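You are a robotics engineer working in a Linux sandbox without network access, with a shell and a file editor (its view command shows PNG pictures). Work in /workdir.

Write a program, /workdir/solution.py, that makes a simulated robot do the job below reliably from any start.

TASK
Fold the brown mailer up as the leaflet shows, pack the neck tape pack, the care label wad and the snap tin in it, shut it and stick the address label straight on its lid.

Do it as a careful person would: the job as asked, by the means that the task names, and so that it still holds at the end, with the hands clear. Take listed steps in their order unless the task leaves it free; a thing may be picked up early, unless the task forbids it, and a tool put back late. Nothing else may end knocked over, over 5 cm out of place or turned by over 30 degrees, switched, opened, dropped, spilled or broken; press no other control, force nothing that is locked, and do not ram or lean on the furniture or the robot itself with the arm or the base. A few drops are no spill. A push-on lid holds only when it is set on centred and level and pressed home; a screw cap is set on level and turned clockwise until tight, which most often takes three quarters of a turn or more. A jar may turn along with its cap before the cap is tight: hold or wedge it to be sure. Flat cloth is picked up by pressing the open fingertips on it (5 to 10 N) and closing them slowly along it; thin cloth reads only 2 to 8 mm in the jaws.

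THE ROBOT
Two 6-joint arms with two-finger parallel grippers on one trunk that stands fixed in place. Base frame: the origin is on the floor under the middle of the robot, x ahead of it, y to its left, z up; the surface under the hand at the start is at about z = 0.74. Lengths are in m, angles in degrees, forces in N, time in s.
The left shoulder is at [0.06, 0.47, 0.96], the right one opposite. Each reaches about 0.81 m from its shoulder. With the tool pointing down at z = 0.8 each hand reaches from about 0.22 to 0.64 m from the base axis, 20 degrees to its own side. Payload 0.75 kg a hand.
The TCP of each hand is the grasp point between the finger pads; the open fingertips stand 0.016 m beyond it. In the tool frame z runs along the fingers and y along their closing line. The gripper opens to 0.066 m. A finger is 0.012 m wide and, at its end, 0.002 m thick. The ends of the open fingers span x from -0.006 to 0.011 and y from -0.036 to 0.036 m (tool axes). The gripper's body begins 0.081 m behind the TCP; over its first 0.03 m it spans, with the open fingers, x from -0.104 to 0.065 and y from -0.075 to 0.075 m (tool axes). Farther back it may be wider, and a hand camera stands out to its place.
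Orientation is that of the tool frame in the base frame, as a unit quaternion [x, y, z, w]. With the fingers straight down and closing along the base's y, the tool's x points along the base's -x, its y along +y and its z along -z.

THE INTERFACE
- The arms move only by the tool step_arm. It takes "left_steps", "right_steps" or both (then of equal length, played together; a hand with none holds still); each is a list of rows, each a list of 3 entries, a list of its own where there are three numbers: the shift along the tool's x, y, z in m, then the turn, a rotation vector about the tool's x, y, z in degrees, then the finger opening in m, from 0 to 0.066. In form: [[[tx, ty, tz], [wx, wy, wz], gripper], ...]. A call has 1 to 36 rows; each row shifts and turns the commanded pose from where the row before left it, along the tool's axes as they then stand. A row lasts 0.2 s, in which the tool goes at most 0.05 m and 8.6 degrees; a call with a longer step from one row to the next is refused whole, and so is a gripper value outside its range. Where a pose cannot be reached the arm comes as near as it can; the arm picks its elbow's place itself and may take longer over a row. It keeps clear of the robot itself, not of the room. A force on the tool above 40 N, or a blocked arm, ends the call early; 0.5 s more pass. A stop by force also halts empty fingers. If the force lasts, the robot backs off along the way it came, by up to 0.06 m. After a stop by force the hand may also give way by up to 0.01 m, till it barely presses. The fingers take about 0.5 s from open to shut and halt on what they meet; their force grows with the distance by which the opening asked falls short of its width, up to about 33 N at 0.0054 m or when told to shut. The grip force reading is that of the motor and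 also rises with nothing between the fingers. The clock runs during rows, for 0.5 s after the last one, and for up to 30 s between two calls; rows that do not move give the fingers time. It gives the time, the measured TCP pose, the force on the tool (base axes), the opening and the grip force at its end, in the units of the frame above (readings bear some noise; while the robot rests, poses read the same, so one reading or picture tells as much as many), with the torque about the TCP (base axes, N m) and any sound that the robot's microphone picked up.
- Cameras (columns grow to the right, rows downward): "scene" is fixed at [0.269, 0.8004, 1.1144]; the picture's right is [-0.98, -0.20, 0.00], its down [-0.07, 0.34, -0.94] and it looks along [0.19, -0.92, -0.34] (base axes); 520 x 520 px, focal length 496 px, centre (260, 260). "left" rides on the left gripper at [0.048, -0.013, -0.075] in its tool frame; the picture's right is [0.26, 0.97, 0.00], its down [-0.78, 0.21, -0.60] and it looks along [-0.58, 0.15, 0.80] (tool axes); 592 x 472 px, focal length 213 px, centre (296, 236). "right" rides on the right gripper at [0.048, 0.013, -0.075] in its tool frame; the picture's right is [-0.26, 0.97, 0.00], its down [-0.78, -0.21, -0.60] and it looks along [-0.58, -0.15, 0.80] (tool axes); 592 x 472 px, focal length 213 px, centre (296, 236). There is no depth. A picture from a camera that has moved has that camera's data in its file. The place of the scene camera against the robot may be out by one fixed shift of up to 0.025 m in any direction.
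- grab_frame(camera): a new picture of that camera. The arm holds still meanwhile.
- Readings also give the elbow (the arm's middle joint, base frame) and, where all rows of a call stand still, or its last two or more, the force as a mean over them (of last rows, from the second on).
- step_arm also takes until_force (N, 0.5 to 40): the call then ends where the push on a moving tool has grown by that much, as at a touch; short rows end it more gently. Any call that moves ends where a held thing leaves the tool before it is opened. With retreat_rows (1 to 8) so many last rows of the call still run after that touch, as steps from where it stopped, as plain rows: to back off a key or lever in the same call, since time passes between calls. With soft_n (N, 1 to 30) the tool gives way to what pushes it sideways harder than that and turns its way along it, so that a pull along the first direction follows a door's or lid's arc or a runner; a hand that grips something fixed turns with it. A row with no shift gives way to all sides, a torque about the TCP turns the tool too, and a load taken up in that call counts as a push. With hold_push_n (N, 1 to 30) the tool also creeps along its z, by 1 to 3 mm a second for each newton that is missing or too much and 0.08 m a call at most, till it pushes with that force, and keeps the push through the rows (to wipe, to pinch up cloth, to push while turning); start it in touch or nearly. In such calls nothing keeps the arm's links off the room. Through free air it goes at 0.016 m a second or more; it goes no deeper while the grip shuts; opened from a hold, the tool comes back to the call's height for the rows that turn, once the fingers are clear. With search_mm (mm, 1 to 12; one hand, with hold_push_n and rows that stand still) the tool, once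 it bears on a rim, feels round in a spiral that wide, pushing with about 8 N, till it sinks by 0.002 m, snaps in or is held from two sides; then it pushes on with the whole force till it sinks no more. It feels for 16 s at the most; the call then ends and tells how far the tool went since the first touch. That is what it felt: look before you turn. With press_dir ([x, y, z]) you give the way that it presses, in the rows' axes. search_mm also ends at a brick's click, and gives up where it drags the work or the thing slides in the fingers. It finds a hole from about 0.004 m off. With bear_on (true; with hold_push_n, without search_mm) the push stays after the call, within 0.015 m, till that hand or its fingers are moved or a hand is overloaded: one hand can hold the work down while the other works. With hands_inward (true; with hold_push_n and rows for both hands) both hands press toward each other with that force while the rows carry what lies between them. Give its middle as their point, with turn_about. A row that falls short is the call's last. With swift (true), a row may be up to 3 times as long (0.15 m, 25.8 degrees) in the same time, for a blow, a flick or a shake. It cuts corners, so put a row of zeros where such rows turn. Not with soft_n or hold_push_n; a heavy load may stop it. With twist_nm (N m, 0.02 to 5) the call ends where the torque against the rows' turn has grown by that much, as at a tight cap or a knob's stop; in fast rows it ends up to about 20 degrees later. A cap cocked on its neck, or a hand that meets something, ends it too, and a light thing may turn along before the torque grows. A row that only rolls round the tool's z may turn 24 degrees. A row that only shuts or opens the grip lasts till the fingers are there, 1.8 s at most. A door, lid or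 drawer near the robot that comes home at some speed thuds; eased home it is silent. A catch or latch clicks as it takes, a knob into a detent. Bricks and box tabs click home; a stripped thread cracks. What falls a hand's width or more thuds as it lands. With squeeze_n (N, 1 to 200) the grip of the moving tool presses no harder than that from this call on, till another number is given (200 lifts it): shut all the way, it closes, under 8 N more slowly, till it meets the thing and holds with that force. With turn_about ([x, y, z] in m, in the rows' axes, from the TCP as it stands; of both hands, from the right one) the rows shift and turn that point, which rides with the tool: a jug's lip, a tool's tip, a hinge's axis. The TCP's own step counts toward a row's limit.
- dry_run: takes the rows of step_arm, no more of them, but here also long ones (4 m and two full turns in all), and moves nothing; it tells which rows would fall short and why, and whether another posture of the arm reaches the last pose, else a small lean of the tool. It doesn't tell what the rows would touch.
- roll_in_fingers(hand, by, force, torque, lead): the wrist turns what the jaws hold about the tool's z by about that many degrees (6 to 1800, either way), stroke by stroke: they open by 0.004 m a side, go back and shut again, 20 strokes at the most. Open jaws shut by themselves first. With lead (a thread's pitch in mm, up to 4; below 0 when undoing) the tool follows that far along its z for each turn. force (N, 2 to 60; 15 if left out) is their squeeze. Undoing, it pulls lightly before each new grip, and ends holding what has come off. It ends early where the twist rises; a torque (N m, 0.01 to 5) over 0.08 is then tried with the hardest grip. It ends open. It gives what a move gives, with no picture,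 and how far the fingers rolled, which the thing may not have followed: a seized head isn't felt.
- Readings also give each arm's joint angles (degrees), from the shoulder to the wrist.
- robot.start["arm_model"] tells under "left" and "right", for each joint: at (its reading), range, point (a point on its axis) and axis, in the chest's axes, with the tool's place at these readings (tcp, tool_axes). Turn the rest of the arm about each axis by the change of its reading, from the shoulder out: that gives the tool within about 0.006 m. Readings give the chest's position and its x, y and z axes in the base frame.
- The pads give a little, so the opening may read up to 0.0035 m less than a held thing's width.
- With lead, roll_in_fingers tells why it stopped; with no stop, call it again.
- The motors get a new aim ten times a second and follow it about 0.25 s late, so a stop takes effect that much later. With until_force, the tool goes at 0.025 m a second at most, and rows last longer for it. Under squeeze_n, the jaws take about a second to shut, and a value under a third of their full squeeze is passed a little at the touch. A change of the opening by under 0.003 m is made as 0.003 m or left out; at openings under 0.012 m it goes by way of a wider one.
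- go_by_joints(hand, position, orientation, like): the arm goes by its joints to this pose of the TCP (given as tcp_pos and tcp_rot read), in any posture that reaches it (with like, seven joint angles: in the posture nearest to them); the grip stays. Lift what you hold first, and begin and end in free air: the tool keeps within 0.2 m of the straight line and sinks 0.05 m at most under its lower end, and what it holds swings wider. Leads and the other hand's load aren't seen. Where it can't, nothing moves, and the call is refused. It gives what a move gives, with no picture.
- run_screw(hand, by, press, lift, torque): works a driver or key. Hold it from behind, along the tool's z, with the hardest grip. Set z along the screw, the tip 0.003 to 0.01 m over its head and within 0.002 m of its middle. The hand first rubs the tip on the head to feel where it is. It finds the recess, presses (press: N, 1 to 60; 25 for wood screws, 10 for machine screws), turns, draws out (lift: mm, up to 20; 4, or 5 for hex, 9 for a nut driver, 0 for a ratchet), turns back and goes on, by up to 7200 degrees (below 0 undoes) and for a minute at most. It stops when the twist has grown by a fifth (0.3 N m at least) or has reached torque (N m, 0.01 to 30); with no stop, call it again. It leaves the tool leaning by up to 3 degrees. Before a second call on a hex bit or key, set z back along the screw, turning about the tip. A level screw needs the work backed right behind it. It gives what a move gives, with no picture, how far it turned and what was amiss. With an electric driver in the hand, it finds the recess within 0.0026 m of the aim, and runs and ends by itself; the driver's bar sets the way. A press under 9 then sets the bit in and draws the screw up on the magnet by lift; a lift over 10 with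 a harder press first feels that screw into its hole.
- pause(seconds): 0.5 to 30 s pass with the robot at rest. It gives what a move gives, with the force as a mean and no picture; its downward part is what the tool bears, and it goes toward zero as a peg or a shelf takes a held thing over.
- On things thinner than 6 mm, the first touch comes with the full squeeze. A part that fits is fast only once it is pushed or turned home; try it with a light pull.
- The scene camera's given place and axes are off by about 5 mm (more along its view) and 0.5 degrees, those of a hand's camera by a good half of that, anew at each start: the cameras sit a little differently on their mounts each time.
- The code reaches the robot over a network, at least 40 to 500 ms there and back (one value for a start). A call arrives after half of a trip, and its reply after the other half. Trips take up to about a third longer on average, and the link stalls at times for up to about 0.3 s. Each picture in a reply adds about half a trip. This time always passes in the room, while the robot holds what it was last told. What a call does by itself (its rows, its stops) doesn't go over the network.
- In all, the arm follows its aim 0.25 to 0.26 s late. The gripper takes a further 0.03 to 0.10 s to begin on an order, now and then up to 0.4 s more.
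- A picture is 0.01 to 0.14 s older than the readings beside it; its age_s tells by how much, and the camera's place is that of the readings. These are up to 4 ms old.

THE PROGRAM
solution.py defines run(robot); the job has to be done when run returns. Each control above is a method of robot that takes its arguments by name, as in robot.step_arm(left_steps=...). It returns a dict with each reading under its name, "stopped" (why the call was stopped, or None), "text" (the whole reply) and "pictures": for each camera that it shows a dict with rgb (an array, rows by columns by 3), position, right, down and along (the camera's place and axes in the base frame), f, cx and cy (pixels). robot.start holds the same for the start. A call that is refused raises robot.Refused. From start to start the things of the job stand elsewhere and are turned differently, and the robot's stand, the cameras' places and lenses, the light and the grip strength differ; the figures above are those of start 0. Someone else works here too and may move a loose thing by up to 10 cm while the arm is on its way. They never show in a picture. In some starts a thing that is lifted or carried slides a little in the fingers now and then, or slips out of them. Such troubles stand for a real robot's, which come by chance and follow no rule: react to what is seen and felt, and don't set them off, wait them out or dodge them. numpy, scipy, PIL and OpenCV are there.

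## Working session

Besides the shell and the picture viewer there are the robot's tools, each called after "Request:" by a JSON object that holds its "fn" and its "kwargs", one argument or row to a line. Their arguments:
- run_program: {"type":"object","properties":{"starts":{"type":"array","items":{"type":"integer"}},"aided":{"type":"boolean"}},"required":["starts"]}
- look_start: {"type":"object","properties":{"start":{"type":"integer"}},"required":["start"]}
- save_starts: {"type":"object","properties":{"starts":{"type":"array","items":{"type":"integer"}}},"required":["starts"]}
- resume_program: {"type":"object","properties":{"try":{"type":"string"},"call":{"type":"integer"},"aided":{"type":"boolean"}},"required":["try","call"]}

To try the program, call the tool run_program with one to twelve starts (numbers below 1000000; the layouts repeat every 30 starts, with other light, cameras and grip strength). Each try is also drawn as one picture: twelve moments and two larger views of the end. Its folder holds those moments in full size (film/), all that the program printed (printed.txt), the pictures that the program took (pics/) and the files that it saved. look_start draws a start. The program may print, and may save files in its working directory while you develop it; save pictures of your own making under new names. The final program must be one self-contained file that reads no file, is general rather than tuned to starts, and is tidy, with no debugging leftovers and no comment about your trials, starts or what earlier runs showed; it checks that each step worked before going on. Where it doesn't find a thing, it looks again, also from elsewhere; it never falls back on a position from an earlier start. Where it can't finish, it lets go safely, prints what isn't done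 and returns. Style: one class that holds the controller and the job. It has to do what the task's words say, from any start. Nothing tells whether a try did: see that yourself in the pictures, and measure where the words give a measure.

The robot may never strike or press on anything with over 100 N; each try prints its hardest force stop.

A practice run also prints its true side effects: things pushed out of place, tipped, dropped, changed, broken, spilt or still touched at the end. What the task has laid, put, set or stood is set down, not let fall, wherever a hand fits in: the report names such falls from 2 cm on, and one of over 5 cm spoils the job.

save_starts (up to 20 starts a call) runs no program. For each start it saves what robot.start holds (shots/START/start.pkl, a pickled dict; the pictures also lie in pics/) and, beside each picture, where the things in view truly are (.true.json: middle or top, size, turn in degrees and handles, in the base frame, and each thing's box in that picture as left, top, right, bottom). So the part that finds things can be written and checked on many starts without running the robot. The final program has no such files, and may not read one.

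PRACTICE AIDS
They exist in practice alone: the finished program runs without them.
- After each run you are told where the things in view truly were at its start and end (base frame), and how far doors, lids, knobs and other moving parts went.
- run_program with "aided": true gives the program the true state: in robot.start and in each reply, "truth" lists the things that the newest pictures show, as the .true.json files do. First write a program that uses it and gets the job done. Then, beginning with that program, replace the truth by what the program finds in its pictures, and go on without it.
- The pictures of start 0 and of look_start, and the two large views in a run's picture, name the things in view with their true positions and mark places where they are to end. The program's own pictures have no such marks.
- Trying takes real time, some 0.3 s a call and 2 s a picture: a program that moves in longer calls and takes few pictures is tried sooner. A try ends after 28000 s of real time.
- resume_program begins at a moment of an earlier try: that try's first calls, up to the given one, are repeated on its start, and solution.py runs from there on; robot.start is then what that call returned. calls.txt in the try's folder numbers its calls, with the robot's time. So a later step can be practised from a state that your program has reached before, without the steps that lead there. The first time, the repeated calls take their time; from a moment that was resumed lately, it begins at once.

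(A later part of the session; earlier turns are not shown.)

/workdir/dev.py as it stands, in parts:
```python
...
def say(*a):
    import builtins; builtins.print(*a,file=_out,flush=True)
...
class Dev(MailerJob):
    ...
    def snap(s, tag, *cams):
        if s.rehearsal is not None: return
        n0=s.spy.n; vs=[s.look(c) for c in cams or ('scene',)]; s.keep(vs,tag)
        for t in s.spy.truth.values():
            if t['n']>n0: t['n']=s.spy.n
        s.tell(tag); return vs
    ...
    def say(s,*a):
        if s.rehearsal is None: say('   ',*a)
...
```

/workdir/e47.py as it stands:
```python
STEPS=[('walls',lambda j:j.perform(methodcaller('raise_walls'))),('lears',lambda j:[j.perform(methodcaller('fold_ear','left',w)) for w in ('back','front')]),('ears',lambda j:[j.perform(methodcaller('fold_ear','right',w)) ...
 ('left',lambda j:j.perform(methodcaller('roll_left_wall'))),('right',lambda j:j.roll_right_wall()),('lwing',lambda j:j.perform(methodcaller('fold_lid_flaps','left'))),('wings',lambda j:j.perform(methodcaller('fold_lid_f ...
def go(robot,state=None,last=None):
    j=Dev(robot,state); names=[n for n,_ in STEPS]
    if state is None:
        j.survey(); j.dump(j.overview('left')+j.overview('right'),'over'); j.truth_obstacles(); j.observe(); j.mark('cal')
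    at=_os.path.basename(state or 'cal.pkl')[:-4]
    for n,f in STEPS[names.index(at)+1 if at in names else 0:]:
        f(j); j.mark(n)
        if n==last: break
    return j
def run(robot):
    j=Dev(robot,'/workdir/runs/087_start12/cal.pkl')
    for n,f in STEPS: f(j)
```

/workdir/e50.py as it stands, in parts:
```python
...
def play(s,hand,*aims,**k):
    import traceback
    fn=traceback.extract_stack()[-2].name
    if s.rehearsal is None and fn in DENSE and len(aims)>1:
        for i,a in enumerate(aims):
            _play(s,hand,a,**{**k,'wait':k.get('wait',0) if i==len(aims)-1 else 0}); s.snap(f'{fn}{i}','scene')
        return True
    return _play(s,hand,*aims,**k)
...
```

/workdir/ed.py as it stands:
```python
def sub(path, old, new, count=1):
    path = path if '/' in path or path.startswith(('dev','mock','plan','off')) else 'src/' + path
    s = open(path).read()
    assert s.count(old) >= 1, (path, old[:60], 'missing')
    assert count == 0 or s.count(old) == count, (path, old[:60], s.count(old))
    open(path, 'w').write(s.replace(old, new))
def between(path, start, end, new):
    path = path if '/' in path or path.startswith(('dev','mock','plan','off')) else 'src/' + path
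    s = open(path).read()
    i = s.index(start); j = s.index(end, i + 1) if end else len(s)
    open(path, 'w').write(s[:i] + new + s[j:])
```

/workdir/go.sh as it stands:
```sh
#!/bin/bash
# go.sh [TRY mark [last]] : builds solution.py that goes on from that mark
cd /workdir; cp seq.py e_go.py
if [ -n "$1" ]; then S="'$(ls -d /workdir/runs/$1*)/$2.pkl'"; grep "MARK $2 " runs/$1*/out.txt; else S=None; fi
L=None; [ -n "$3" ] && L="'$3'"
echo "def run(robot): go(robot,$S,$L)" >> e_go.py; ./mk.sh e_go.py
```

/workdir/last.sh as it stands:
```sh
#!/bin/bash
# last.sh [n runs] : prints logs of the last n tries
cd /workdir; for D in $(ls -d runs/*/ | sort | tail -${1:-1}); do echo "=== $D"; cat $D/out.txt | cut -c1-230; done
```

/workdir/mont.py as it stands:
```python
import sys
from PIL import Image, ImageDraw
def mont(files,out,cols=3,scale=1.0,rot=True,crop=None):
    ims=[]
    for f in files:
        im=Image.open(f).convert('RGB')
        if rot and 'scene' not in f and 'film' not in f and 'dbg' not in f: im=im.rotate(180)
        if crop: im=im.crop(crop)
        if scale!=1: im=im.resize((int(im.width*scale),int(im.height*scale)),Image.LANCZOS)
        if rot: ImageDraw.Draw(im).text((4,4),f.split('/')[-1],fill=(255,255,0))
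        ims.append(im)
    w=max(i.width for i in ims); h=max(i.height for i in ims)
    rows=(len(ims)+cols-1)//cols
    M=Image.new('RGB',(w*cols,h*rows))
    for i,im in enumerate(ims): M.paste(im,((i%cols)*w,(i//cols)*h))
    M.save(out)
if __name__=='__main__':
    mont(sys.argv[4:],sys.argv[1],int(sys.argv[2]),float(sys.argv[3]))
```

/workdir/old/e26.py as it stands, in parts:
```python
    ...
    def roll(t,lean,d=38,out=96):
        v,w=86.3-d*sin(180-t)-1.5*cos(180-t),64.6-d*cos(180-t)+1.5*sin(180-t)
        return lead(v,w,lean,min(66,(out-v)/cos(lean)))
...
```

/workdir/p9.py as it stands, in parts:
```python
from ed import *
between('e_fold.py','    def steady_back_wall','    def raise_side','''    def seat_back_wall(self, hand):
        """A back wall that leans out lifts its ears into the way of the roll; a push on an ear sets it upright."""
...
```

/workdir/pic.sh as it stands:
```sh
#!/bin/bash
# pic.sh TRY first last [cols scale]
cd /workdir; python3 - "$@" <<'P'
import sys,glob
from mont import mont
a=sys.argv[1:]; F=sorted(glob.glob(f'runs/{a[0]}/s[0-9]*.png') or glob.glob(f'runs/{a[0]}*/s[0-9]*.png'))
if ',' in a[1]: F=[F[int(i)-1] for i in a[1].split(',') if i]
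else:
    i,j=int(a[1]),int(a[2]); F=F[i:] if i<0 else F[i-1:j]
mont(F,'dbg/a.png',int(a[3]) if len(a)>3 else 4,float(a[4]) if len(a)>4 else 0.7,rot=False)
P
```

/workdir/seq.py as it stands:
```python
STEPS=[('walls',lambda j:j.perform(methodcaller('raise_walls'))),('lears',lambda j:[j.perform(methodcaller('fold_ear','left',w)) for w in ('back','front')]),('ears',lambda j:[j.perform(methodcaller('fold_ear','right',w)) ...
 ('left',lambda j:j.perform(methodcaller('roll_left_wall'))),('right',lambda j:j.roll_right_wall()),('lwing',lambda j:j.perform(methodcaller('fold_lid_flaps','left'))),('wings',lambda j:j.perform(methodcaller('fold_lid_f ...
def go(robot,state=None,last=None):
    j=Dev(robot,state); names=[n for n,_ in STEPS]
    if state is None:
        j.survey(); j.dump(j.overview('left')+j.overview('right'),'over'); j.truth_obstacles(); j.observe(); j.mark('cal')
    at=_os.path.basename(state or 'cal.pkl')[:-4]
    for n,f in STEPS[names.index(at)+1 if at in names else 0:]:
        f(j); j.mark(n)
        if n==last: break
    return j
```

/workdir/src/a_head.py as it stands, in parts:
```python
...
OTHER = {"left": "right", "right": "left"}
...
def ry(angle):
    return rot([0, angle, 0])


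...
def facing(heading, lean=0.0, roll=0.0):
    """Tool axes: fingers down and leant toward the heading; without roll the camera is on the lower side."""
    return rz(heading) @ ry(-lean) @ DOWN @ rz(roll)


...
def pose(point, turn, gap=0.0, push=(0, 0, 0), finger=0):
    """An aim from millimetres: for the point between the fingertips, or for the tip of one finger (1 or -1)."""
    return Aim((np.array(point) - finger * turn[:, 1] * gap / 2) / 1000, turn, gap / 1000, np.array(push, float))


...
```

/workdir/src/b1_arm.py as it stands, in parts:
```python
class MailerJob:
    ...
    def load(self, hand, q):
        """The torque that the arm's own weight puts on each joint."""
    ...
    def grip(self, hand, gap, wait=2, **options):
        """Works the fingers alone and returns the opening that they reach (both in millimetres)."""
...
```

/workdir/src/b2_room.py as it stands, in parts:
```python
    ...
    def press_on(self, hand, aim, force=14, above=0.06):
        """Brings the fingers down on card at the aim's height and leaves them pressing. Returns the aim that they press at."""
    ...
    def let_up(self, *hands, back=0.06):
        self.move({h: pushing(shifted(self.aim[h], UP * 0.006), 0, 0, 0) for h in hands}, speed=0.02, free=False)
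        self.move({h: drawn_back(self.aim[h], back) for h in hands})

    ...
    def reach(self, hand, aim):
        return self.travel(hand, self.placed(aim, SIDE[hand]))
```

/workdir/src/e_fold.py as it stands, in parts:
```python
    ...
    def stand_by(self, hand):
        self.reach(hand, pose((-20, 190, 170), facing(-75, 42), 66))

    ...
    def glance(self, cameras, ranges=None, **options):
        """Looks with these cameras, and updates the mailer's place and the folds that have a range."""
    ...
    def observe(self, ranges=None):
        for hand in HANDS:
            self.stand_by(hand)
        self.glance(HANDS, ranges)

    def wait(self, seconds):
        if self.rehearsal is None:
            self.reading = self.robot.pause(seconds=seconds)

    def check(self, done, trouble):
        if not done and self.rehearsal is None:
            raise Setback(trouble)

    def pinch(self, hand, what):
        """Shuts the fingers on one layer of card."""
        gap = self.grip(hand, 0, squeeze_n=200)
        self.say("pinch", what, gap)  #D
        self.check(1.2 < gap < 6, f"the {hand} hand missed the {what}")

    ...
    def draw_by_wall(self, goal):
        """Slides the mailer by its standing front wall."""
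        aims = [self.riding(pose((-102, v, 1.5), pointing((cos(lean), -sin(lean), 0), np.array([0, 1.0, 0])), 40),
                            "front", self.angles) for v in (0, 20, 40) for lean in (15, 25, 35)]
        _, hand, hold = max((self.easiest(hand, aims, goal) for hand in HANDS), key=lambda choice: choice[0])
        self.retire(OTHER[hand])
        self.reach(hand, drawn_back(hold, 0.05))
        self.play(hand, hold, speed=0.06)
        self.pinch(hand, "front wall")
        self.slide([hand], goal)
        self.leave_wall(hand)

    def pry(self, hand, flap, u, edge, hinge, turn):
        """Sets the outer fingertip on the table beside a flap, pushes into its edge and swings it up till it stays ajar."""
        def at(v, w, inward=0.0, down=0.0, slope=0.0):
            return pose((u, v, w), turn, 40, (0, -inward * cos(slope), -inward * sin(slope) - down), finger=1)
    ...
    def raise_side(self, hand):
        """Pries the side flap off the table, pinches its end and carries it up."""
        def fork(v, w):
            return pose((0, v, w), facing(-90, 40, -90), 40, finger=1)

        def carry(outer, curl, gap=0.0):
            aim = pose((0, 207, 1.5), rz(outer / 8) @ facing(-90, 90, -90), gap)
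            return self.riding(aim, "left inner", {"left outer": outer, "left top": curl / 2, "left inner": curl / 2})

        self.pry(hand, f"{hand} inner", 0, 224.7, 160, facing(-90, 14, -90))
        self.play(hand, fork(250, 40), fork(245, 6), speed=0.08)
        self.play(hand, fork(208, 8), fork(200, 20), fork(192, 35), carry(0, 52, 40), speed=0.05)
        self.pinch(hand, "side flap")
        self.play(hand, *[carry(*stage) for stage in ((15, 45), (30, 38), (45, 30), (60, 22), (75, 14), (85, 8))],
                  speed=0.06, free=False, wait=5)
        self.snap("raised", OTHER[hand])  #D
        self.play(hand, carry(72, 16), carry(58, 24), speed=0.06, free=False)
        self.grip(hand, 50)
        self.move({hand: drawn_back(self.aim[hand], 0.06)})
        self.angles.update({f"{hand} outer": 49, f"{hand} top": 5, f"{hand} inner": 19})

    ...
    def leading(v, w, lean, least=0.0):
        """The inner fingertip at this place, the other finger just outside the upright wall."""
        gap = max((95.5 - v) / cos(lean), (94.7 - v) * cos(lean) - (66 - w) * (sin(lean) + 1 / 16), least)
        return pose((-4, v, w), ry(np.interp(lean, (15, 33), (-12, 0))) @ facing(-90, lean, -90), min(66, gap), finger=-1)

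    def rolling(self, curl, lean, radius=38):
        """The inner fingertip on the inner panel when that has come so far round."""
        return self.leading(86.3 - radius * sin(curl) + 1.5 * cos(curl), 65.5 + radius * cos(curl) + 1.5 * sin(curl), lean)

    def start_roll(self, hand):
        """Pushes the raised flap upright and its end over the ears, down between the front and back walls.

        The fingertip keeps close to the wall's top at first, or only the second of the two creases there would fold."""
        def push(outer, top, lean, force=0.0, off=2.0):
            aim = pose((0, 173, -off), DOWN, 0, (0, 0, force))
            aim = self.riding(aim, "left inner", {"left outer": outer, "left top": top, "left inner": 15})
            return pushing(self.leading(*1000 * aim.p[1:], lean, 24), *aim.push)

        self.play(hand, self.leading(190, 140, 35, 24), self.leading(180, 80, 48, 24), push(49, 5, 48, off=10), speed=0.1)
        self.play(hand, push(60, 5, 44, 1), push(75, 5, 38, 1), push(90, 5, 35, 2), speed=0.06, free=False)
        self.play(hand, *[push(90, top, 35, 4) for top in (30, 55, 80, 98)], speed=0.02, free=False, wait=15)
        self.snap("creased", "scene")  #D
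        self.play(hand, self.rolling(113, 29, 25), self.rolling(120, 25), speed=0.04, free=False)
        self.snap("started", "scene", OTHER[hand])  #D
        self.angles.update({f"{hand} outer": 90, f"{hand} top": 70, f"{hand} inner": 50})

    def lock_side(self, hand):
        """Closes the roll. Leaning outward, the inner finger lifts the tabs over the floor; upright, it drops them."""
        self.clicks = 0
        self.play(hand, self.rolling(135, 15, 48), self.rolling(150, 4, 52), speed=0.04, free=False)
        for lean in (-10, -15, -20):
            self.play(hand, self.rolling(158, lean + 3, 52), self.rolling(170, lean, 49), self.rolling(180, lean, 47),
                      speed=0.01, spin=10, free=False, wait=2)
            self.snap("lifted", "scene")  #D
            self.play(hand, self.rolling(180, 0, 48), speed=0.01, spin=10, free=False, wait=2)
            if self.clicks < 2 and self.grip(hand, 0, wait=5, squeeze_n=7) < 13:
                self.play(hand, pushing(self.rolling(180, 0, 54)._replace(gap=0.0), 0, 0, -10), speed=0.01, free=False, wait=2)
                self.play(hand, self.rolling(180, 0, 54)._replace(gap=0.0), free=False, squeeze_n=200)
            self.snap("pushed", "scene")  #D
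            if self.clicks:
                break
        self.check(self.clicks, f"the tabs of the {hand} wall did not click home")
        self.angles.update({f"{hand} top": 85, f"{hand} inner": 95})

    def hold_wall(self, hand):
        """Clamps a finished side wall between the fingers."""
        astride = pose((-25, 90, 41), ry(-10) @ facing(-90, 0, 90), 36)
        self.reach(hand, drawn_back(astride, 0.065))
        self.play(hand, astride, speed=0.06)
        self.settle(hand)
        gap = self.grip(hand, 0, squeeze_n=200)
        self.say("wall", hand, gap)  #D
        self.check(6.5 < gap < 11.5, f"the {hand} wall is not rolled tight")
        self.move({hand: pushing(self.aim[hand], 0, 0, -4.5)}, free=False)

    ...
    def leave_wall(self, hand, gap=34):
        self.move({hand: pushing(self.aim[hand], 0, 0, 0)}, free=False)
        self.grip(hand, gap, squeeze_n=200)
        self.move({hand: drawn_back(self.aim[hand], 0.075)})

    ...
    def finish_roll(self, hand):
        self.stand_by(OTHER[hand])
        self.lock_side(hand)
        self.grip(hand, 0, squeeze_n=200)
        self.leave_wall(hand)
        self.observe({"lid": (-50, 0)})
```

```bash
cd /workdir && ./last.sh | sed 's/ lw=[0-9?]*//; s/ rw=[0-9?]*//; s/ r\[.*//' | tail -32
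```

```text
[336] start_roll0 box [0.327, 0.088, 0.741] 7 t0 F=89 B=90 lo=50? lt=8 li=13 | l[ -4.3 200.2 133.2] F[ 1 -1  3]
[338] start_roll1 box [0.327, 0.088, 0.741] 7 t0 F=89 B=90 lo=41 lt=8 li=13 | l[ -5.  187.4  71.1] F[ 0 -1  4]
[340] start_roll2 box [0.327, 0.088, 0.741] 7 t0 F=89 B=90 lo=45 lt=8 li=13 | l[ -3.1 160.7  51.8] F[-5  3  4]
[342] start_roll0 box [0.327, 0.088, 0.741] 7 t0 F=89 B=90 lo=61 lt=8 li=13 | l[ -3.5 140.7  63.8] F[-1  2 -6]
[344] start_roll1 box [0.327, 0.088, 0.741] 7 t0 F=89 B=90 lo=75 lt=8 li=13 | l[ -4.8 123.7  72.1] F[ 1  1 -5]
[346] start_roll2 box [0.327, 0.088, 0.741] 7 t0 F=89 B=90 lo=90 lt=11 li=15 | l[ -5.3 101.7  74.8] F[-4  5  3]
[348] start_roll0 box [0.327, 0.088, 0.741] 7 t0 F=89 B=90 lo=90 lt=23 li=25 | l[-5.2 95.4 72.2] F[-5  8  5]
[350] start_roll1 box [0.327, 0.088, 0.741] 7 t0 F=89 B=90 lo=90 lt=45 li=26 | l[-4.8 90.4 67.4] F[-4  8  6]
[352] start_roll2 box [0.327, 0.088, 0.741] 7 t0 F=89 B=90 lo=90 lt=70 li=26 | l[-4.8 87.7 60.3] F[-5  6  7]
[354] start_roll3 box [0.327, 0.088, 0.741] 7 t0 F=89 B=90 lo=89 lt=84 li=26 | l[-3.3 87.2 56.5] F[-1  0  7]
[355] creased box [0.327, 0.088, 0.741] 7 t0 F=89 B=90 lo=89 lt=85 li=25 | l[-3.3 87.2 56.5] F[-1  0  7]
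[357] start_roll0 box [0.327, 0.088, 0.741] 7 t0 F=89 B=90 lo=90 lt=85 li=22 | l[-4.1 79.4 50. ] F[-7  8  7]
[359] start_roll1 box [0.327, 0.088, 0.741] 7 t0 F=89 B=90 lo=90 lt=91 li=24 | l[-2.3 74.5 41.1] F[-5  9  6]
[361] started box [0.327, 0.088, 0.741] 7 t0 F=89 B=90 lo=90 lt=91 li=24 | l[-2.3 74.5 41.1] F[-5  9  6]
[366] lock_side0 box [0.328, 0.082, 0.741] 7 t0 F=89 B=89 lo=88 lt=98 li=34 | l[-3.6 71.3 31.9] F[-3  4  4]
[368] lock_side1 box [0.327, 0.081, 0.741] 7 t0 F=89 B=89 lo=89 lt=98 li=51 | l[-5.6 74.1 24.5] F[-4  4  4]
[370] lock_side0 box [0.326, 0.085, 0.741] 7 t0 F=89 B=89 lo=89 lt=98 li=58 | l[-6.6 79.9 22.3] F[-3  5  3]
[372] lock_side1 box [0.327, 0.086, 0.743] 7 t1 F=89 B=89 lo=90 lt=91 li=71 | l[-5.8 82.8 24.5] F[-3  5  4]
[374] lock_side2 box [0.329, 0.086, 0.742] 7 t0 F=89 B=89 lo=90 lt=72 li=101 | l[-3.5 87.1 24.7] F[ 2 -5 -2]
[375] lifted box [0.329, 0.087, 0.742] 7 t0 F=89 B=89 lo=90 lt=71 li=101 | l[-3.5 87.1 24.7] F[ 2 -5 -2]
  STOP 376 step_arm stopped in row 3 (left hand): the held thing left the tool; the commanded pose is now the measured one
[381] pushed box [0.331, 0.08, 0.747] 7 t1 F=88 B=89 lo=90 lt=74 li=106 | l[-3.1 84.  16.8] F[-1  0  0]
[383] lock_side0 box [0.331, 0.082, 0.741] 7 t0 F=88 B=89 lo=90 lt=77 li=102 | l[-4.7 76.5 29.2] F[-4  6  2]
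[385] lock_side1 box [0.334, 0.074, 0.741] 8 t0 F=88 B=89 lo=90 lt=77 li=102 | l[-5.2 83.6 27.6] F[-3  6  2]
[387] lock_side2 box [0.332, 0.082, 0.741] 7 t0 F=88 B=89 lo=90 lt=78 li=101 | l[-5.  88.5 25.6] F[ 5 -8 -4]
[388] lifted box [0.332, 0.082, 0.741] 7 t0 F=88 B=89 lo=90 lt=78 li=101 | l[-5.  88.5 25.6] F[ 5 -8 -4]
  STOP 389 step_arm stopped in row 6 (left hand): the held thing left the tool; the commanded pose is now the measured one
  text 390 heard: click, click
[391] pushed box [0.333, 0.082, 0.742] 8 t0 F=88 B=89 lo=90 lt=80 li=100 | l[-4.2 84.8 22.8] F[ 4 -7 -4]
[399] see box [0.332, 0.082, 0.741] 7 t0 F=88? B=89? lo=90 lt=80 li=99 | l[-19.7 193.7 174.2] F[ 5 -2 -2]
      fit 0.92 [334.1  85.2   7.5] {'lid': -25.0}
MARK left call 399 t 859.5
```

```bash
cd /workdir && python3 - <<'E'
from ed import *
between('e_fold.py','    def lock_side','    def hold_wall','''    def lock_side(self, hand):
        """Closes the roll. Leaning outward, the inner finger lifts the tabs over the floor; upright, it drops them."""
        self.clicks = 0
        self.play(hand, self.rolling(135, 15, 48), self.rolling(150, 4, 52), speed=0.04, free=False)
        for lean in (-10, -15, -20):
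            self.play(hand, self.rolling(158, lean + 3, 52), self.rolling(170, lean, 49), self.rolling(180, lean, 47),
                      speed=0.01, spin=10, free=False, wait=2)
            self.play(hand, self.rolling(180, 0, 48), speed=0.01, spin=10, free=False, wait=2)
            gap = self.grip(hand, 0, wait=5, squeeze_n=10)
            self.say("closed", gap); self.snap("closed", "scene")  #D
            self.grip(hand, 15, wait=8, squeeze_n=200)
            self.snap("loose", "scene")  #D
            if self.clicks:
                break
        self.angles.update({f"{hand} top": 80, f"{hand} inner": 100})

    def press_home(self, hand):
        """Presses on top of a rolled wall, so that its tabs go right into their slots."""
        self.press_on(hand, pose((-5, 87.5, 66.5), ry(-8) @ facing(-90, 0), 44), 15, above=0.04)
        self.wait(2)
        self.snap("home", "scene")  #D
        self.let_up(hand)

''')
sub('e_fold.py','''        self.grip(hand, 0, squeeze_n=200)
        self.leave_wall(hand)
        self.observe({"lid": (-50, 0)})''','''        self.leave_wall(hand)
        self.observe({"lid": (-50, 0)})
        self.press_home(hand)
        self.check(self.clicks, f"the tabs of the {hand} wall did not click home")
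        self.observe()''')
sub('e_fold.py','''for top in (30, 55, 80, 98)], speed=0.02, free=False, wait=15)''','''for top in (30, 55, 80, 100, 112)], speed=0.02, free=False, wait=30)''')
sub('e_fold.py','''self.rolling(113, 29, 25), self.rolling(120, 25), speed=0.04''','''self.rolling(125, 27, 25), self.rolling(126, 22), speed=0.04''')
E
./go.sh 090_start9 ears right
```

```text
MARK ears call 303 t 696.3
```

Request:
{"fn": "resume_program", "kwargs": {
  "try": "090_start9",
  "call": 303,
  "aided": true
}}

```text
start 9: the program ran to its end; ended at 1078 s after 180 calls; force stops 0; side effects: none; picture: runs/095_start9/film.png
truly, at the start (base frame, m): brown mailer middle [0.392, 0.172, 0.741], turned -65.0 degrees; neck tape pack middle [0.551, 0.43, 0.756], turned -117.0 degrees; brown mailer inside top [0.395, 0.174, 0.743], turned -65.0 degrees; care label wad middle [0.425, 0.487, 0.757], turned -110.0 degrees; snap tin middle [0.485, 0.455, 0.757], turned -114.0 degrees; address label middle [0.415, -0.206, 0.816], turned -69.0 degrees; brown mailer right front ear middle [0.362, 0.031, 0.741], turned to -0.0 degrees (shut 90.0, open 0.0); brown mailer front wall middle [0.312, 0.135, 0.741], turned to 0.0 degrees (shut 90.0, open 0.0); brown mailer right outer wall middle [0.444, 0.059, 0.741], turned to -0.0 degrees (shut 90.0, open 0.0); brown mailer right wall top middle [0.459, 0.027, 0.741], turned to 0.0 degrees (shut 90.0, open 0.0); brown mailer right inner wall middle [0.474, -0.004, 0.741], turned to 0.0 degrees (shut 90.0, open 0.0); brown mailer left inner wall middle [0.309, 0.348, 0.741], turned to 0.0 degrees (shut 90.0, open 0.0); trim board middle [0.489, 0.458, 0.744], turned -114.0 degrees; brown mailer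 left front ear middle [0.264, 0.24, 0.741], turned to -0.0 degrees (shut 90.0, open 0.0); brown mailer left wall top middle [0.324, 0.317, 0.741], turned to 0.0 degrees (shut 90.0, open 0.0); brown mailer left back ear middle [0.421, 0.313, 0.741], turned to 0.0 degrees (shut 90.0, open 0.0)
truly, at the end (base frame, m): brown mailer middle [0.332, 0.023, 0.741], turned -99.0 degrees; neck tape pack middle [0.551, 0.43, 0.756], turned -117.0 degrees; brown mailer inside top [0.336, 0.023, 0.743], turned -99.0 degrees; care label wad middle [0.425, 0.487, 0.757], turned -110.0 degrees; snap tin middle [0.485, 0.455, 0.757], turned -114.0 degrees; address label middle [0.415, -0.206, 0.816], turned -69.0 degrees; brown mailer right lid wing middle [0.4, -0.094, 0.852], turned to 0.8 degrees (shut 90.0, open 0.0); brown mailer right inner wall middle [0.306, -0.138, 0.814], turned to 10.3 degrees (shut 90.0, open 0.0); brown mailer right wall top middle [0.309, -0.118, 0.786], turned to 2.0 degrees (shut 90.0, open 0.0); brown mailer right front ear middle [0.287, -0.062, 0.771], turned to 86.4 degrees (shut 90.0, open 0.0); brown mailer right back ear middle [0.349, -0.072, 0.772], turned to 86.7 degrees (shut 90.0, open 0.0); brown mailer right outer wall middle [0.314, -0.092, 0.763], turned to 42.1 degrees (shut 90.0, open 0.0); brown mailer lid middle [0.417, 0.009, 0.852], turned to -29.3 degrees (shut 90.0, open 0.0); brown mailer left lid wing middle [0.43, 0.113, 0.855], turned to 13.6 degrees (shut 90.0, open 0.0); brown mailer left wall top middle [0.347, 0.112, 0.805], turned to 89.1 degrees (shut 90.0, open 0.0); brown mailer front wall middle [0.277, 0.032, 0.773], turned to 90.6 degrees (shut 90.0, open 0.0)
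truly, parts that move: brown mailer right front ear turns from 90 (shut) to 0 (open) degrees: -0 at the start, -0 to 89.7 on the way, 86.4 at the end; brown mailer front wall turns from 90 (shut) to 0 (open) degrees: 0 at the start, 0 to 91.1 on the way, 90.6 at the end; brown mailer right outer wall turns from 90 (shut) to 0 (open) degrees: -0 at the start, -0 to 90.2 on the way, 42.1 at the end; brown mailer right wall top turns from 90 (shut) to 0 (open) degrees: 0 at the start, -5.2 to 15.4 on the way, 2 at the end; brown mailer right inner wall turns from 90 (shut) to 0 (open) degrees: 0 at the start, -3.8 to 31.9 on the way, 10.3 at the end; brown mailer left inner wall turns from 90 (shut) to 0 (open) degrees: 0 at the start, -0.1 to 111 on the way, 90.2 at the end; brown mailer left front ear turns from 90 (shut) to 0 (open) degrees: -0 at the start, -0 to 90.3 on the way, 89.5 at the end; brown mailer left wall top turns from 90 (shut) to 0 (open) degrees: 0 at the start, 0 to 98.2 on the way, 89.1 at the end
```

```bash
cd /workdir && ./last.sh | sed 's/ lw=[0-9?]*//; s/ rw=[0-9?]*//; s/ |.*//' | grep -v "fit\|see" | tail -42
```

```text
    pinch side flap 2.6
[332] raised box [0.328, 0.088, 0.742] 6 t0 F=89 B=90 lo=82 lt=2 li=11
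[340] creased box [0.328, 0.088, 0.741] 6 t0 F=89 B=90 lo=88 lt=92 li=35
[343] started box [0.328, 0.088, 0.741] 6 t0 F=89 B=90 lo=88 lt=91 li=35
  STOP 349 step_arm stopped in row 2 (left hand): the held thing left the tool; the commanded pose is now the measured one
    closed 8.7
[352] closed box [0.328, 0.082, 0.742] 5 t0 F=89 B=89 lo=90 lt=70 li=110
[354] loose box [0.327, 0.084, 0.742] 5 t0 F=89 B=89 lo=89 lt=72 li=100
  STOP 356 step_arm stopped in row 5 (left hand): the held thing left the tool; the commanded pose is now the measured one
    closed 8.7
[359] closed box [0.331, 0.08, 0.742] 6 t1 F=88 B=89 lo=90 lt=75 li=105
[361] loose box [0.33, 0.081, 0.741] 6 t0 F=88 B=89 lo=90 lt=76 li=103
  STOP 363 step_arm stopped in row 8 (left hand): the held thing left the tool; the commanded pose is now the measured one
    closed 8.7
[366] closed box [0.333, 0.081, 0.743] 6 t0 F=88 B=89 lo=90 lt=77 li=103
[368] loose box [0.332, 0.082, 0.741] 6 t0 F=88 B=89 lo=90 lt=77 li=102
  text 378 heard: click, click
[381] home box [0.332, 0.082, 0.742] 6 t0 F=88 B=89 lo=90 lt=91 li=90
MARK left call 387 t 877.5
    shift [333.   85.4   6.6] [310. 100.   5.]
    pinch front wall 2.6
    STAGE 'begin_right_wall') [312.   99.3   5.3] ('left room', 12)
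    wall left 8.7
    pinch side flap 3.2
[429] raised box [0.311, 0.097, 0.743] 6 t1 F=89 B=89? lo=90 lt=90 li=90 ro=80 rt=5 ri=9
[437] creased box [0.312, 0.098, 0.741] 6 t0 F=89 B=89? lo=90 lt=90 li=90 ro=71 rt=-1 ri=6
[440] started box [0.31, 0.098, 0.742] 5 t0 F=89? B=89? lo=90 lt=90 li=90 ro=81 ri=13
  STOP 447 step_arm stopped in row 5 (right hand): the held thing left the tool; the commanded pose is now the measured one
  STOP 449 step_arm stopped in row 3 (right hand): the held thing left the tool; the commanded pose is now the measured one
    closed 5.5
[452] closed box [0.341, 0.036, 0.745] -5 t2 F=89 B=89 lo=90? lt=89? li=90? ro=90 rt=-5 ri=-4
[454] loose box [0.341, 0.036, 0.741] -5 t0 F=89 B=89 lo=90? lt=89? li=90? ro=80 ri=6
    closed 10.1
[458] closed box [0.342, 0.04, 0.771] -5 t18 F=89 B=89 lo=90? lt=89 li=90? ro=90 rt=2 ri=8
[460] loose box [0.343, 0.039, 0.759] -6 t11 F=89 B=89 lo=90? lt=89 li=90? ro=83 rt=2 ri=8
  STOP 462 step_arm stopped in row 10 (right hand): the held thing left the tool; the commanded pose is now the measured one
    closed 9.6
[465] closed box [0.344, 0.039, 0.751] -6 t6 F=89 B=89 lo=90? lt=89? li=90? ro=86 rt=-3 ri=4
[467] loose box [0.343, 0.04, 0.752] -5 t7 F=89 B=89 lo=90? lt=89? li=90? ro=80 rt=3 ri=10
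  STOP 470 step_arm stopped in row 3 (right hand): the held thing left the tool; the commanded pose is now the measured one
[481] home box [0.334, 0.024, 0.744] -9 t2 F=91 B=89 lo=90? lt=89? li=90? ro=42 rt=2 ri=10
ERROR Setback('the tabs of the right wall did not click home') run:1672 > go:1669 > <lambda>:1662 > roll_right_wall:1572 > finish_right_wall:1358 > finish_roll:1366 > check:991
```

```bash
cd /workdir && grep -A14 "^42[6]" runs/095_start9/trace.txt | cut -c1-150; grep -A12 "^329" runs/095_start9/trace.txt | cut -c1-150; ls runs/095_start9/s*.png | wc -l; grep -n "raised\|creased" runs/095_start9/out.txt | cut -c1-20;  ./pic.sh 095 24 29 3 0.8
```

```text
426 t961 begin_right_wall>raise_side rx10 [   2.1 -190.1   38.3] F[0 0 1] g39.7 
427 t963 pinch>grip rx2 [  -0.1 -188.4   37.8] F[0 4 2] g3.2 
428 t967 begin_right_wall>raise_side rx17 [  0.6 -99.7 112.5] F[ -4 -13  -1] g2.0 
430 t969 begin_right_wall>raise_side rx4 [   0.2 -133.   104. ] F[ 5 11 -3] g2.0 
431 t971 raise_side>grip rx2 [   0.8 -134.4  105.4] F[ 4 10 -2] g50.2 
432 t972 begin_right_wall>raise_side rx3 [  -6.6 -143.9  162.3] F[-1  0 -4] g50.2 
433 t975 begin_right_wall>start_roll rx10 [  -3.4 -165.2   48.7] F[-4 -5  3] g24.1 
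434 t978 begin_right_wall>start_roll rx6 [  -5.6 -103.5   74.9] F[-4 -8  4] g24.1 
435 t986 begin_right_wall>start_roll rx36 [ -3.3 -94.3  43. ] F[ 0 -2  8] g23.8 
436 t988 begin_right_wall>start_roll rx3 [ -2.9 -94.6  43. ] F[-1 -3  8] g23.8 
438 t990 begin_right_wall>start_roll rx4 [  6.4 -77.2  46.9] F[ -2 -14  13] g45.5 
441 t996 roll_right_wall>slide lx11 [-28.7  96.6  40.2] F[-10  16  12] g8.7 rx11 [  0.8 -73.3  47.2] F[7 4 3] g44.4 
442 t997 finish_right_wall>leave_wall lx1 [-25.7  94.1  42.8] F[-4 11 -2] g9.0 
443 t999 leave_wall>grip lx2 [-24.5  89.3  44.7] F[-1  3 -3] g34.2 
444 t1000 finish_right_wall>leave_wall lx4 [-40.4  88.5 110.5] F[ 0  1 -5] g33.9 
329 t762 roll_left_wall>raise_side lx10 [ -2.  189.2  38.3] F[ 1 -1  2] g40.0 
330 t763 pinch>grip lx2 [ -1.5 188.8  37.9] F[ 2 -4  2] g2.6 
331 t768 roll_left_wall>raise_side lx17 [ -2.5 100.6 111.4] F[-5  7 -3] g2.0 
333 t770 roll_left_wall>raise_side lx4 [ -3.  134.4 102.4] F[ 8 -8 -6] g2.0 
334 t772 raise_side>grip lx2 [ -2.6 135.3 103.8] F[ 4 -3 -4] g50.5 
335 t773 roll_left_wall>raise_side lx3 [ -9.3 145.1 162.6] F[ 0 -1 -5] g50.5 
336 t776 roll_left_wall>start_roll lx10 [ -1.7 161.4  49.4] F[-6  2  5] g24.4 
337 t778 roll_left_wall>start_roll lx6 [ -5.3 103.8  74.4] F[-5  5  3] g24.4 
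338 t786 roll_left_wall>start_roll lx36 [-4.8 89.3 51.7] F[ 0 -3  8] g25.8 
339 t788 roll_left_wall>start_roll lx3 [-4.8 89.3 51.7] F[ 1 -4  7] g25.8 
341 t790 roll_left_wall>start_roll lx4 [-2.6 76.  37.3] F[-3  6  5] g44.1 
344 t793 roll_left_wall>let_up rx3 [  0.8 -27.5  12.6] F[ 0  0 -4] g0.0 
345 t795 roll_left_wall>let_up rx4 [-15.9 -40.9  99.5] F[ 5 11 -3] g0.0 
37
9:[332] raised box [
10:[340] creased box
46:[429] raised box 
47:[437] creased box
```

View /workdir/dbg/a.png

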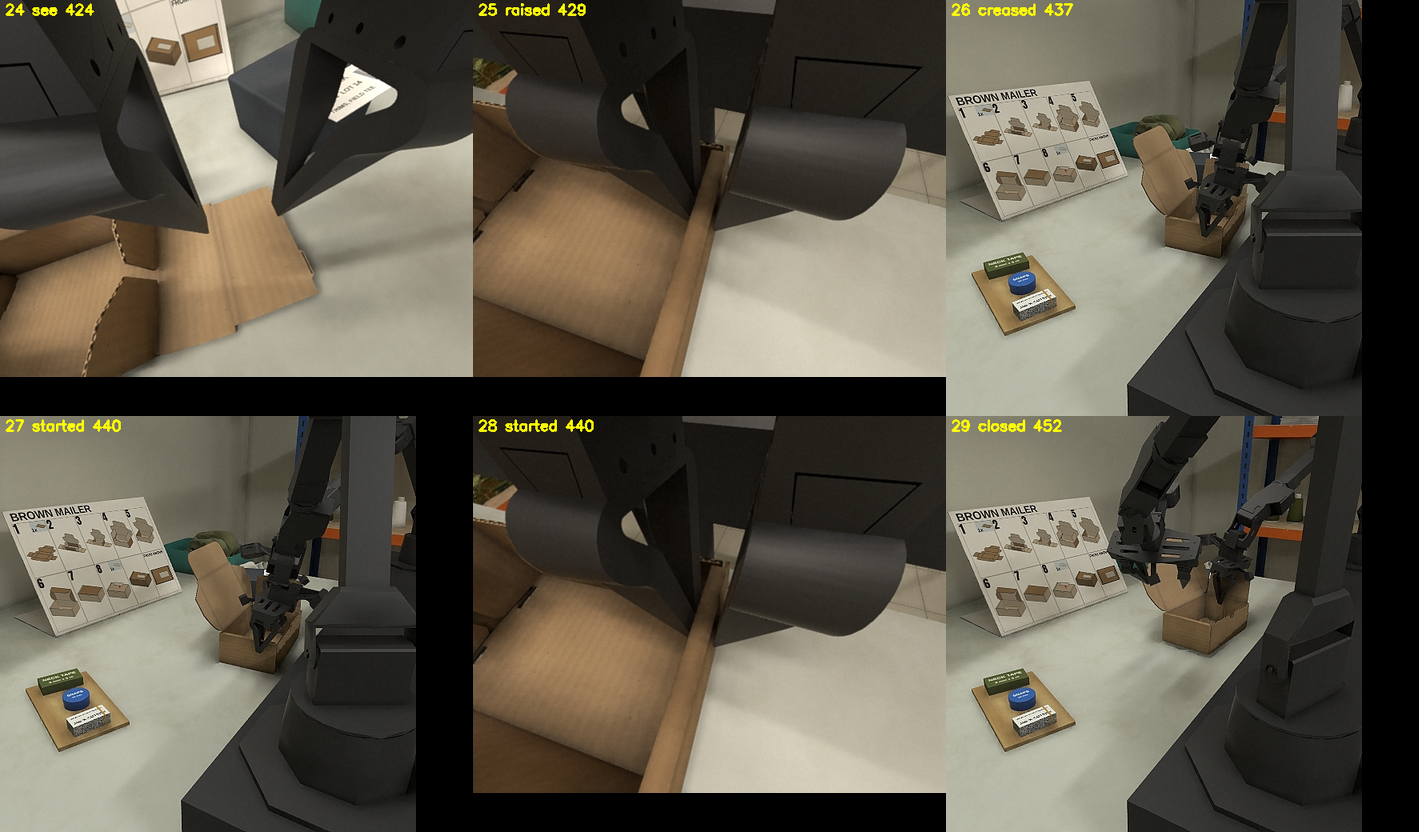

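```bash
cd /workdir && python3 - <<'E'
from ed import *
sub('e_fold.py','''        self.play(hand, self.leading(190, 140, 35, 24), self.leading(180, 80, 48, 24), push(49, 5, 48, off=10), speed=0.1)
        self.play(hand, push(60, 5, 44, 1), push(75, 5, 38, 1), push(90, 5, 35, 2), speed=0.06, free=False)
''','''        self.play(hand, self.leading(215, 140, 35, 24), speed=0.1)
        self.glance([hand], {f"{hand} outer": (30, 65), f"{hand} inner": (0, 35)})
        ajar = self.angles[f"{hand} outer"]
        self.check(ajar > 32, f"the {hand} flap did not stay up")
        lean = np.interp(ajar, (35, 50), (58, 50))
        self.play(hand, self.leading(212, 85, lean, 24), push(ajar, 5, lean, off=12), speed=0.1)
        self.play(hand, push(60, 5, 44, 1), push(75, 5, 38, 1), push(90, 5, 35, 2), speed=0.06, free=False)
''')
sub('e_fold.py','''{f"{hand} outer": 49, f"{hand} top": 5, f"{hand} inner": 19}''','''{f"{hand} outer": 47, f"{hand} top": 6, f"{hand} inner": 13}''')
sub('e_fold.py','''        for lean in (-10, -15, -20):
            self.play(hand, self.rolling(158, lean + 3, 52), self.rolling(170, lean, 49), self.rolling(180, lean, 47),
                      speed=0.01, spin=10, free=False, wait=2)''','''        for lean in (-10, -14):
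            self.play(hand, self.rolling(158, lean + 3, 52), self.rolling(170, lean, 49), self.rolling(180, lean, 47),
                      speed=0.01, spin=10, free=False, wait=2)''')
E
./go.sh 095_start9 left right
```

```text
MARK left call 387 t 877.5
```

Request:
{"fn": "resume_program", "kwargs": {
  "try": "095_start9",
  "call": 387,
  "aided": true
}}

```text
start 9: the program ran to its end; ended at 1054 s after 87 calls; force stops 0; side effects: none; picture: runs/096_start9/film.png
truly, at the start (base frame, m): brown mailer middle [0.392, 0.172, 0.741], turned -65.0 degrees; neck tape pack middle [0.551, 0.43, 0.756], turned -117.0 degrees; brown mailer inside top [0.395, 0.174, 0.743], turned -65.0 degrees; care label wad middle [0.425, 0.487, 0.757], turned -110.0 degrees; snap tin middle [0.485, 0.455, 0.757], turned -114.0 degrees; address label middle [0.415, -0.206, 0.816], turned -69.0 degrees; brown mailer right front ear middle [0.362, 0.031, 0.741], turned to -0.0 degrees (shut 90.0, open 0.0); brown mailer front wall middle [0.312, 0.135, 0.741], turned to 0.0 degrees (shut 90.0, open 0.0); brown mailer right outer wall middle [0.444, 0.059, 0.741], turned to -0.0 degrees (shut 90.0, open 0.0); brown mailer right wall top middle [0.459, 0.027, 0.741], turned to 0.0 degrees (shut 90.0, open 0.0); brown mailer right inner wall middle [0.474, -0.004, 0.741], turned to 0.0 degrees (shut 90.0, open 0.0); brown mailer left inner wall middle [0.309, 0.348, 0.741], turned to 0.0 degrees (shut 90.0, open 0.0); trim board middle [0.489, 0.458, 0.744], turned -114.0 degrees; brown mailer left front ear middle [0.264, 0.24, 0.741], turned to -0.0 degrees (shut 90.0, open 0.0); brown mailer left wall top middle [0.324, 0.317, 0.741], turned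 to 0.0 degrees (shut 90.0, open 0.0); brown mailer left back ear middle [0.421, 0.313, 0.741], turned to 0.0 degrees (shut 90.0, open 0.0)
truly, at the end (base frame, m): brown mailer middle [0.313, 0.097, 0.741], turned -84.0 degrees; neck tape pack middle [0.551, 0.43, 0.756], turned -117.0 degrees; brown mailer inside top [0.317, 0.097, 0.743], turned -84.0 degrees; care label wad middle [0.425, 0.487, 0.757], turned -110.0 degrees; snap tin middle [0.485, 0.455, 0.757], turned -114.0 degrees; address label middle [0.415, -0.206, 0.816], turned -69.0 degrees; brown mailer left lid wing middle [0.382, 0.21, 0.855], turned to 13.6 degrees (shut 90.0, open 0.0); brown mailer left wall top middle [0.303, 0.187, 0.805], turned to 88.9 degrees (shut 90.0, open 0.0); brown mailer right lid wing middle [0.409, 0.002, 0.853], turned to 1.1 degrees (shut 90.0, open 0.0); brown mailer right wall top middle [0.323, 0.007, 0.805], turned to 89.6 degrees (shut 90.0, open 0.0); brown mailer left outer wall middle [0.303, 0.19, 0.773], turned to 89.6 degrees (shut 90.0, open 0.0); brown mailer right outer wall middle [0.323, 0.004, 0.773], turned to 89.6 degrees (shut 90.0, open 0.0); brown mailer left inner wall middle [0.304, 0.183, 0.774], turned to 90.4 degrees (shut 90.0, open 0.0); brown mailer right front ear middle [0.291, 0.004, 0.772], turned to 89.5 degrees (shut 90.0, open 0.0); brown mailer right inner wall middle [0.322, 0.011, 0.774], turned to 89.8 degrees (shut 90.0, open 0.0); brown mailer left back ear middle [0.335, 0.19, 0.772], turned to 89.5 degrees (shut 90.0, open 0.0)
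truly, parts that move: brown mailer right front ear turns from 90 (shut) to 0 (open) degrees: -0 at the start, -0 to 89.9 on the way, 89.5 at the end; brown mailer front wall turns from 90 (shut) to 0 (open) degrees: 0 at the start, 0 to 91.1 on the way, 89.3 at the end; brown mailer right outer wall turns from 90 (shut) to 0 (open) degrees: -0 at the start, -0 to 90.3 on the way, 89.6 at the end; brown mailer right wall top turns from 90 (shut) to 0 (open) degrees: 0 at the start, 0 to 90.7 on the way, 89.6 at the end; brown mailer right inner wall turns from 90 (shut) to 0 (open) degrees: 0 at the start, -0.1 to 109.8 on the way, 89.8 at the end; brown mailer left inner wall turns from 90 (shut) to 0 (open) degrees: 0 at the start, -0.1 to 111 on the way, 90.4 at the end; brown mailer left front ear turns from 90 (shut) to 0 (open) degrees: -0 at the start, -0 to 90.3 on the way, 89.5 at the end; brown mailer left wall top turns from 90 (shut) to 0 (open) degrees: 0 at the start, 0 to 98.2 on the way, 88.9 at the end
```

```bash
cd /workdir && ./last.sh | sed 's/ lw=[0-9?]*//; s/ rw=[0-9?]*//; s/ |.*//' | tail -26
```

```text
[407] see box [0.311, 0.095, 0.741] 5 t0 F=89 B=89? lo=90 lt=90 li=90
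      fit 0.78 [314.5  99.3   4.8] {}
[416] see box [0.312, 0.097, 0.741] 5 t0 F=89 B=89? lo=90 lt=90 li=90 ri=18
      fit 0.88 [316.1 100.6   5.1] {'right inner': 20.7}
    pinch side flap 2.9
[421] raised box [0.313, 0.097, 0.743] 6 t1 F=89 B=89? lo=90 lt=90 li=90 ro=82 ri=12
[426] see box [0.312, 0.097, 0.741] 6 t0 F=89 B=89 lo=90 lt=90 li=90 ro=47? rt=2? ri=20
      fit 0.79 [315.2 102.2   6.2] {'right outer': 39.9, 'right inner': 15.3}
[431] creased box [0.313, 0.097, 0.741] 6 t0 F=89 B=89? lo=90 lt=90 li=90 ro=88 rt=2? ri=45
[434] started box [0.312, 0.097, 0.741] 6 t0 F=89 B=89? lo=90 lt=90 li=90 ro=88 rt=2? ri=36
  STOP 442 step_arm stopped in row 3 (right hand): the held thing left the tool; the commanded pose is now the measured one
    closed 8.4
[445] closed box [0.313, 0.098, 0.742] 6 t0 F=89 B=89 lo=90? lt=89 li=90? ro=90 rt=2? ri=110
[447] loose box [0.313, 0.096, 0.742] 7 t0 F=89 B=89 lo=90? lt=89 li=90? ro=89 rt=2? ri=99
  STOP 448 step_arm stopped in row 14 (right hand): the held thing left the tool; the commanded pose is now the measured one
  STOP 450 step_arm stopped in row 5 (right hand): the held thing left the tool; the commanded pose is now the measured one
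    closed 9.0
[453] closed box [0.313, 0.098, 0.742] 6 t0 F=89 B=89 lo=90? lt=89? li=90? ro=90 rt=79 ri=101
[455] loose box [0.313, 0.097, 0.741] 6 t0 F=89 B=89 lo=90? lt=89? li=90? ro=90 rt=79 ri=100
[462] see box [0.313, 0.097, 0.741] 6 t0 F=89? B=89? lo=90 lt=89 li=90 ro=90 rt=79 ri=100
      fit 0.94 [313.3 101.5   5.6] {'lid': -25.5}
  text 465 heard: click, click
[468] home box [0.313, 0.097, 0.741] 6 t0 F=89 B=89 lo=90? lt=89? li=90? ro=90 rt=91 ri=90
[474] see box [0.313, 0.097, 0.741] 6 t0 F=89? B=89? lo=90 lt=89 li=90 ro=90 rt=90 ri=90
      fit 0.87 [313.3 100.8   5.4] {}
MARK right call 474 t 1052.2
```

```bash
cd /workdir && python3 - <<'E'
from ed import *
between('e_fold.py','    def lock_side','    def press_home','''    def lock_side(self, hand):
        """Closes the roll. Leaning outward, the inner finger lifts the tabs over the floor; a light grip lets them drop."""
        self.play(hand, self.rolling(135, 15, 48), self.rolling(150, 4, 52), speed=0.04, free=False)
        for lean in (-10, -14, -18):
            self.play(hand, self.rolling(158, lean + 3, 52), self.rolling(170, lean, 49), self.rolling(180, lean, 47),
                      self.rolling(180, 0, 48), speed=0.01, spin=10, free=False, wait=2)
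            for squeeze in (10, 3):
                gap = self.grip(hand, 0, wait=8, squeeze_n=squeeze)
                self.say("closed", squeeze, gap); self.snap("closed", "scene")  #D
                self.grip(hand, 15, wait=4, squeeze_n=200)
            self.snap("loose", "scene")  #D
            if self.clicks or gap < 10.5:
                break
        self.play(hand, self.rolling(150, 4, 52), self.rolling(135, 15, 48), self.rolling(110, 28), self.leading(55, 105, 33),
                  speed=0.08, free=False)
        self.angles.update({f"{hand} top": 80, f"{hand} inner": 100})

''')
between('e_fold.py','    def finish_roll',None,'''    def finish_roll(self, hand):
        self.stand_by(OTHER[hand])
        self.clicks = 0
        for _ in range(3):
            self.lock_side(hand)
            self.observe({"lid": (-50, 0), f"{hand} outer": (60, 90)})
            if self.angles[f"{hand} outer"] > 84:
                break
            self.reach(hand, self.leading(55, 105, 33, 66))
            self.play(hand, self.rolling(105, 29), self.rolling(122, 23), speed=0.05, free=False)
        self.angles[f"{hand} outer"] = 90
        self.press_home(hand)
        self.check(self.clicks, f"the tabs of the {hand} wall did not click home")
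        self.angles.update({f"{hand} top": 90, f"{hand} inner": 90})
        self.observe()
''')
E
./go.sh; python3 mock.py e47.py 2>&1 | tail -15; ls runs/*/over*.pkl
```

```text
  line 14>2>roll_right_wall>perform>begin_right_wall>raise_side `self.play(hand, fork(208, 8), fork(200, 20), fork(192, 35), ` right obst=11
  line 14>2>roll_right_wall>perform>begin_right_wall>start_roll `self.play(hand, self.leading(212, 85, lean, 24), push(ajar, ` right obst=11
  line 14>2>roll_right_wall>perform>begin_right_wall>start_roll `self.play(hand, push(60, 5, 44, 1), push(75, 5, 38, 1), push` right obst=11
  line 14>2>roll_right_wall>perform>begin_right_wall>start_roll `self.play(hand, *[push(90, top, 35, 4) for top in (30, 55, 8` right right inner=2
  line 14>2>roll_right_wall>perform>begin_right_wall>start_roll `self.play(hand, self.rolling(125, 27, 25), self.rolling(126,` right right inner=6
  line 14>2>roll_right_wall>slide `self.move({hand: self.placed(hold, SIDE[hand]) for hand, hol` left obst=12
  line 14>2>roll_right_wall>slide `self.move({hand: self.placed(hold, SIDE[hand]) for hand, hol` right right wing=12
  line 14>2>roll_right_wall>finish_right_wall>finish_roll>lock_side `self.play(hand, self.rolling(150, 4, 52), self.rolling(135, ` right right wing=9
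    STAGE 'fold_lid_flaps', 'left') [360.  60.   0.] ('right ease', 20)
    STAGE 'fold_lid_flaps', 'right') [360.  60.   0.] ('right room', 10)
  line 14>2>perform>fold_lid_flaps>crimp_wing `self.reach(hand, drawn_back(start, 0.03))` right obst=13
  line 14>2>perform>fold_lid_flaps>crimp_wing `self.play(hand, start, *[squeeze(fold, play=12) for fold in ` right obst=4
  line 14>2>perform>fold_lid_flaps>crimp_wing `self.play(hand, *map(squeeze, np.linspace(122, angle, 6)), s` right obst=12
  line 14>2>perform>fold_lid_flaps>crimp_wing `self.play(hand, *[squeeze(fold, play=8) for fold in (150, 13` right obst=11
mock ok
runs/081_start8/over46.pkl
runs/082_start8/over46.pkl
runs/087_start1/over46.pkl
runs/087_start12/over46.pkl
runs/087_start8/over46.pkl
runs/088_start0/over46.pkl
runs/088_start1/over46.pkl
runs/088_start12/over46.pkl
runs/088_start9/over42.pkl
```

```bash
cd /workdir && python3 - <<'E'
import pickle,cv2,numpy as np
rows=[]
for f in ('runs/088_start0/over46.pkl','runs/088_start1/over46.pkl','runs/088_start12/over46.pkl','runs/088_start9/over42.pkl'):
    v=pickle.load(open(f,'rb'))[0]
    rows.append(np.hstack([cv2.resize(w['rgb'][::-1,::-1,::-1],None,fx=0.75,fy=0.75,interpolation=cv2.INTER_AREA) for w in v]))
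cv2.imwrite('dbg/a.png',np.vstack(rows))
E
```

```text
(no output)
```

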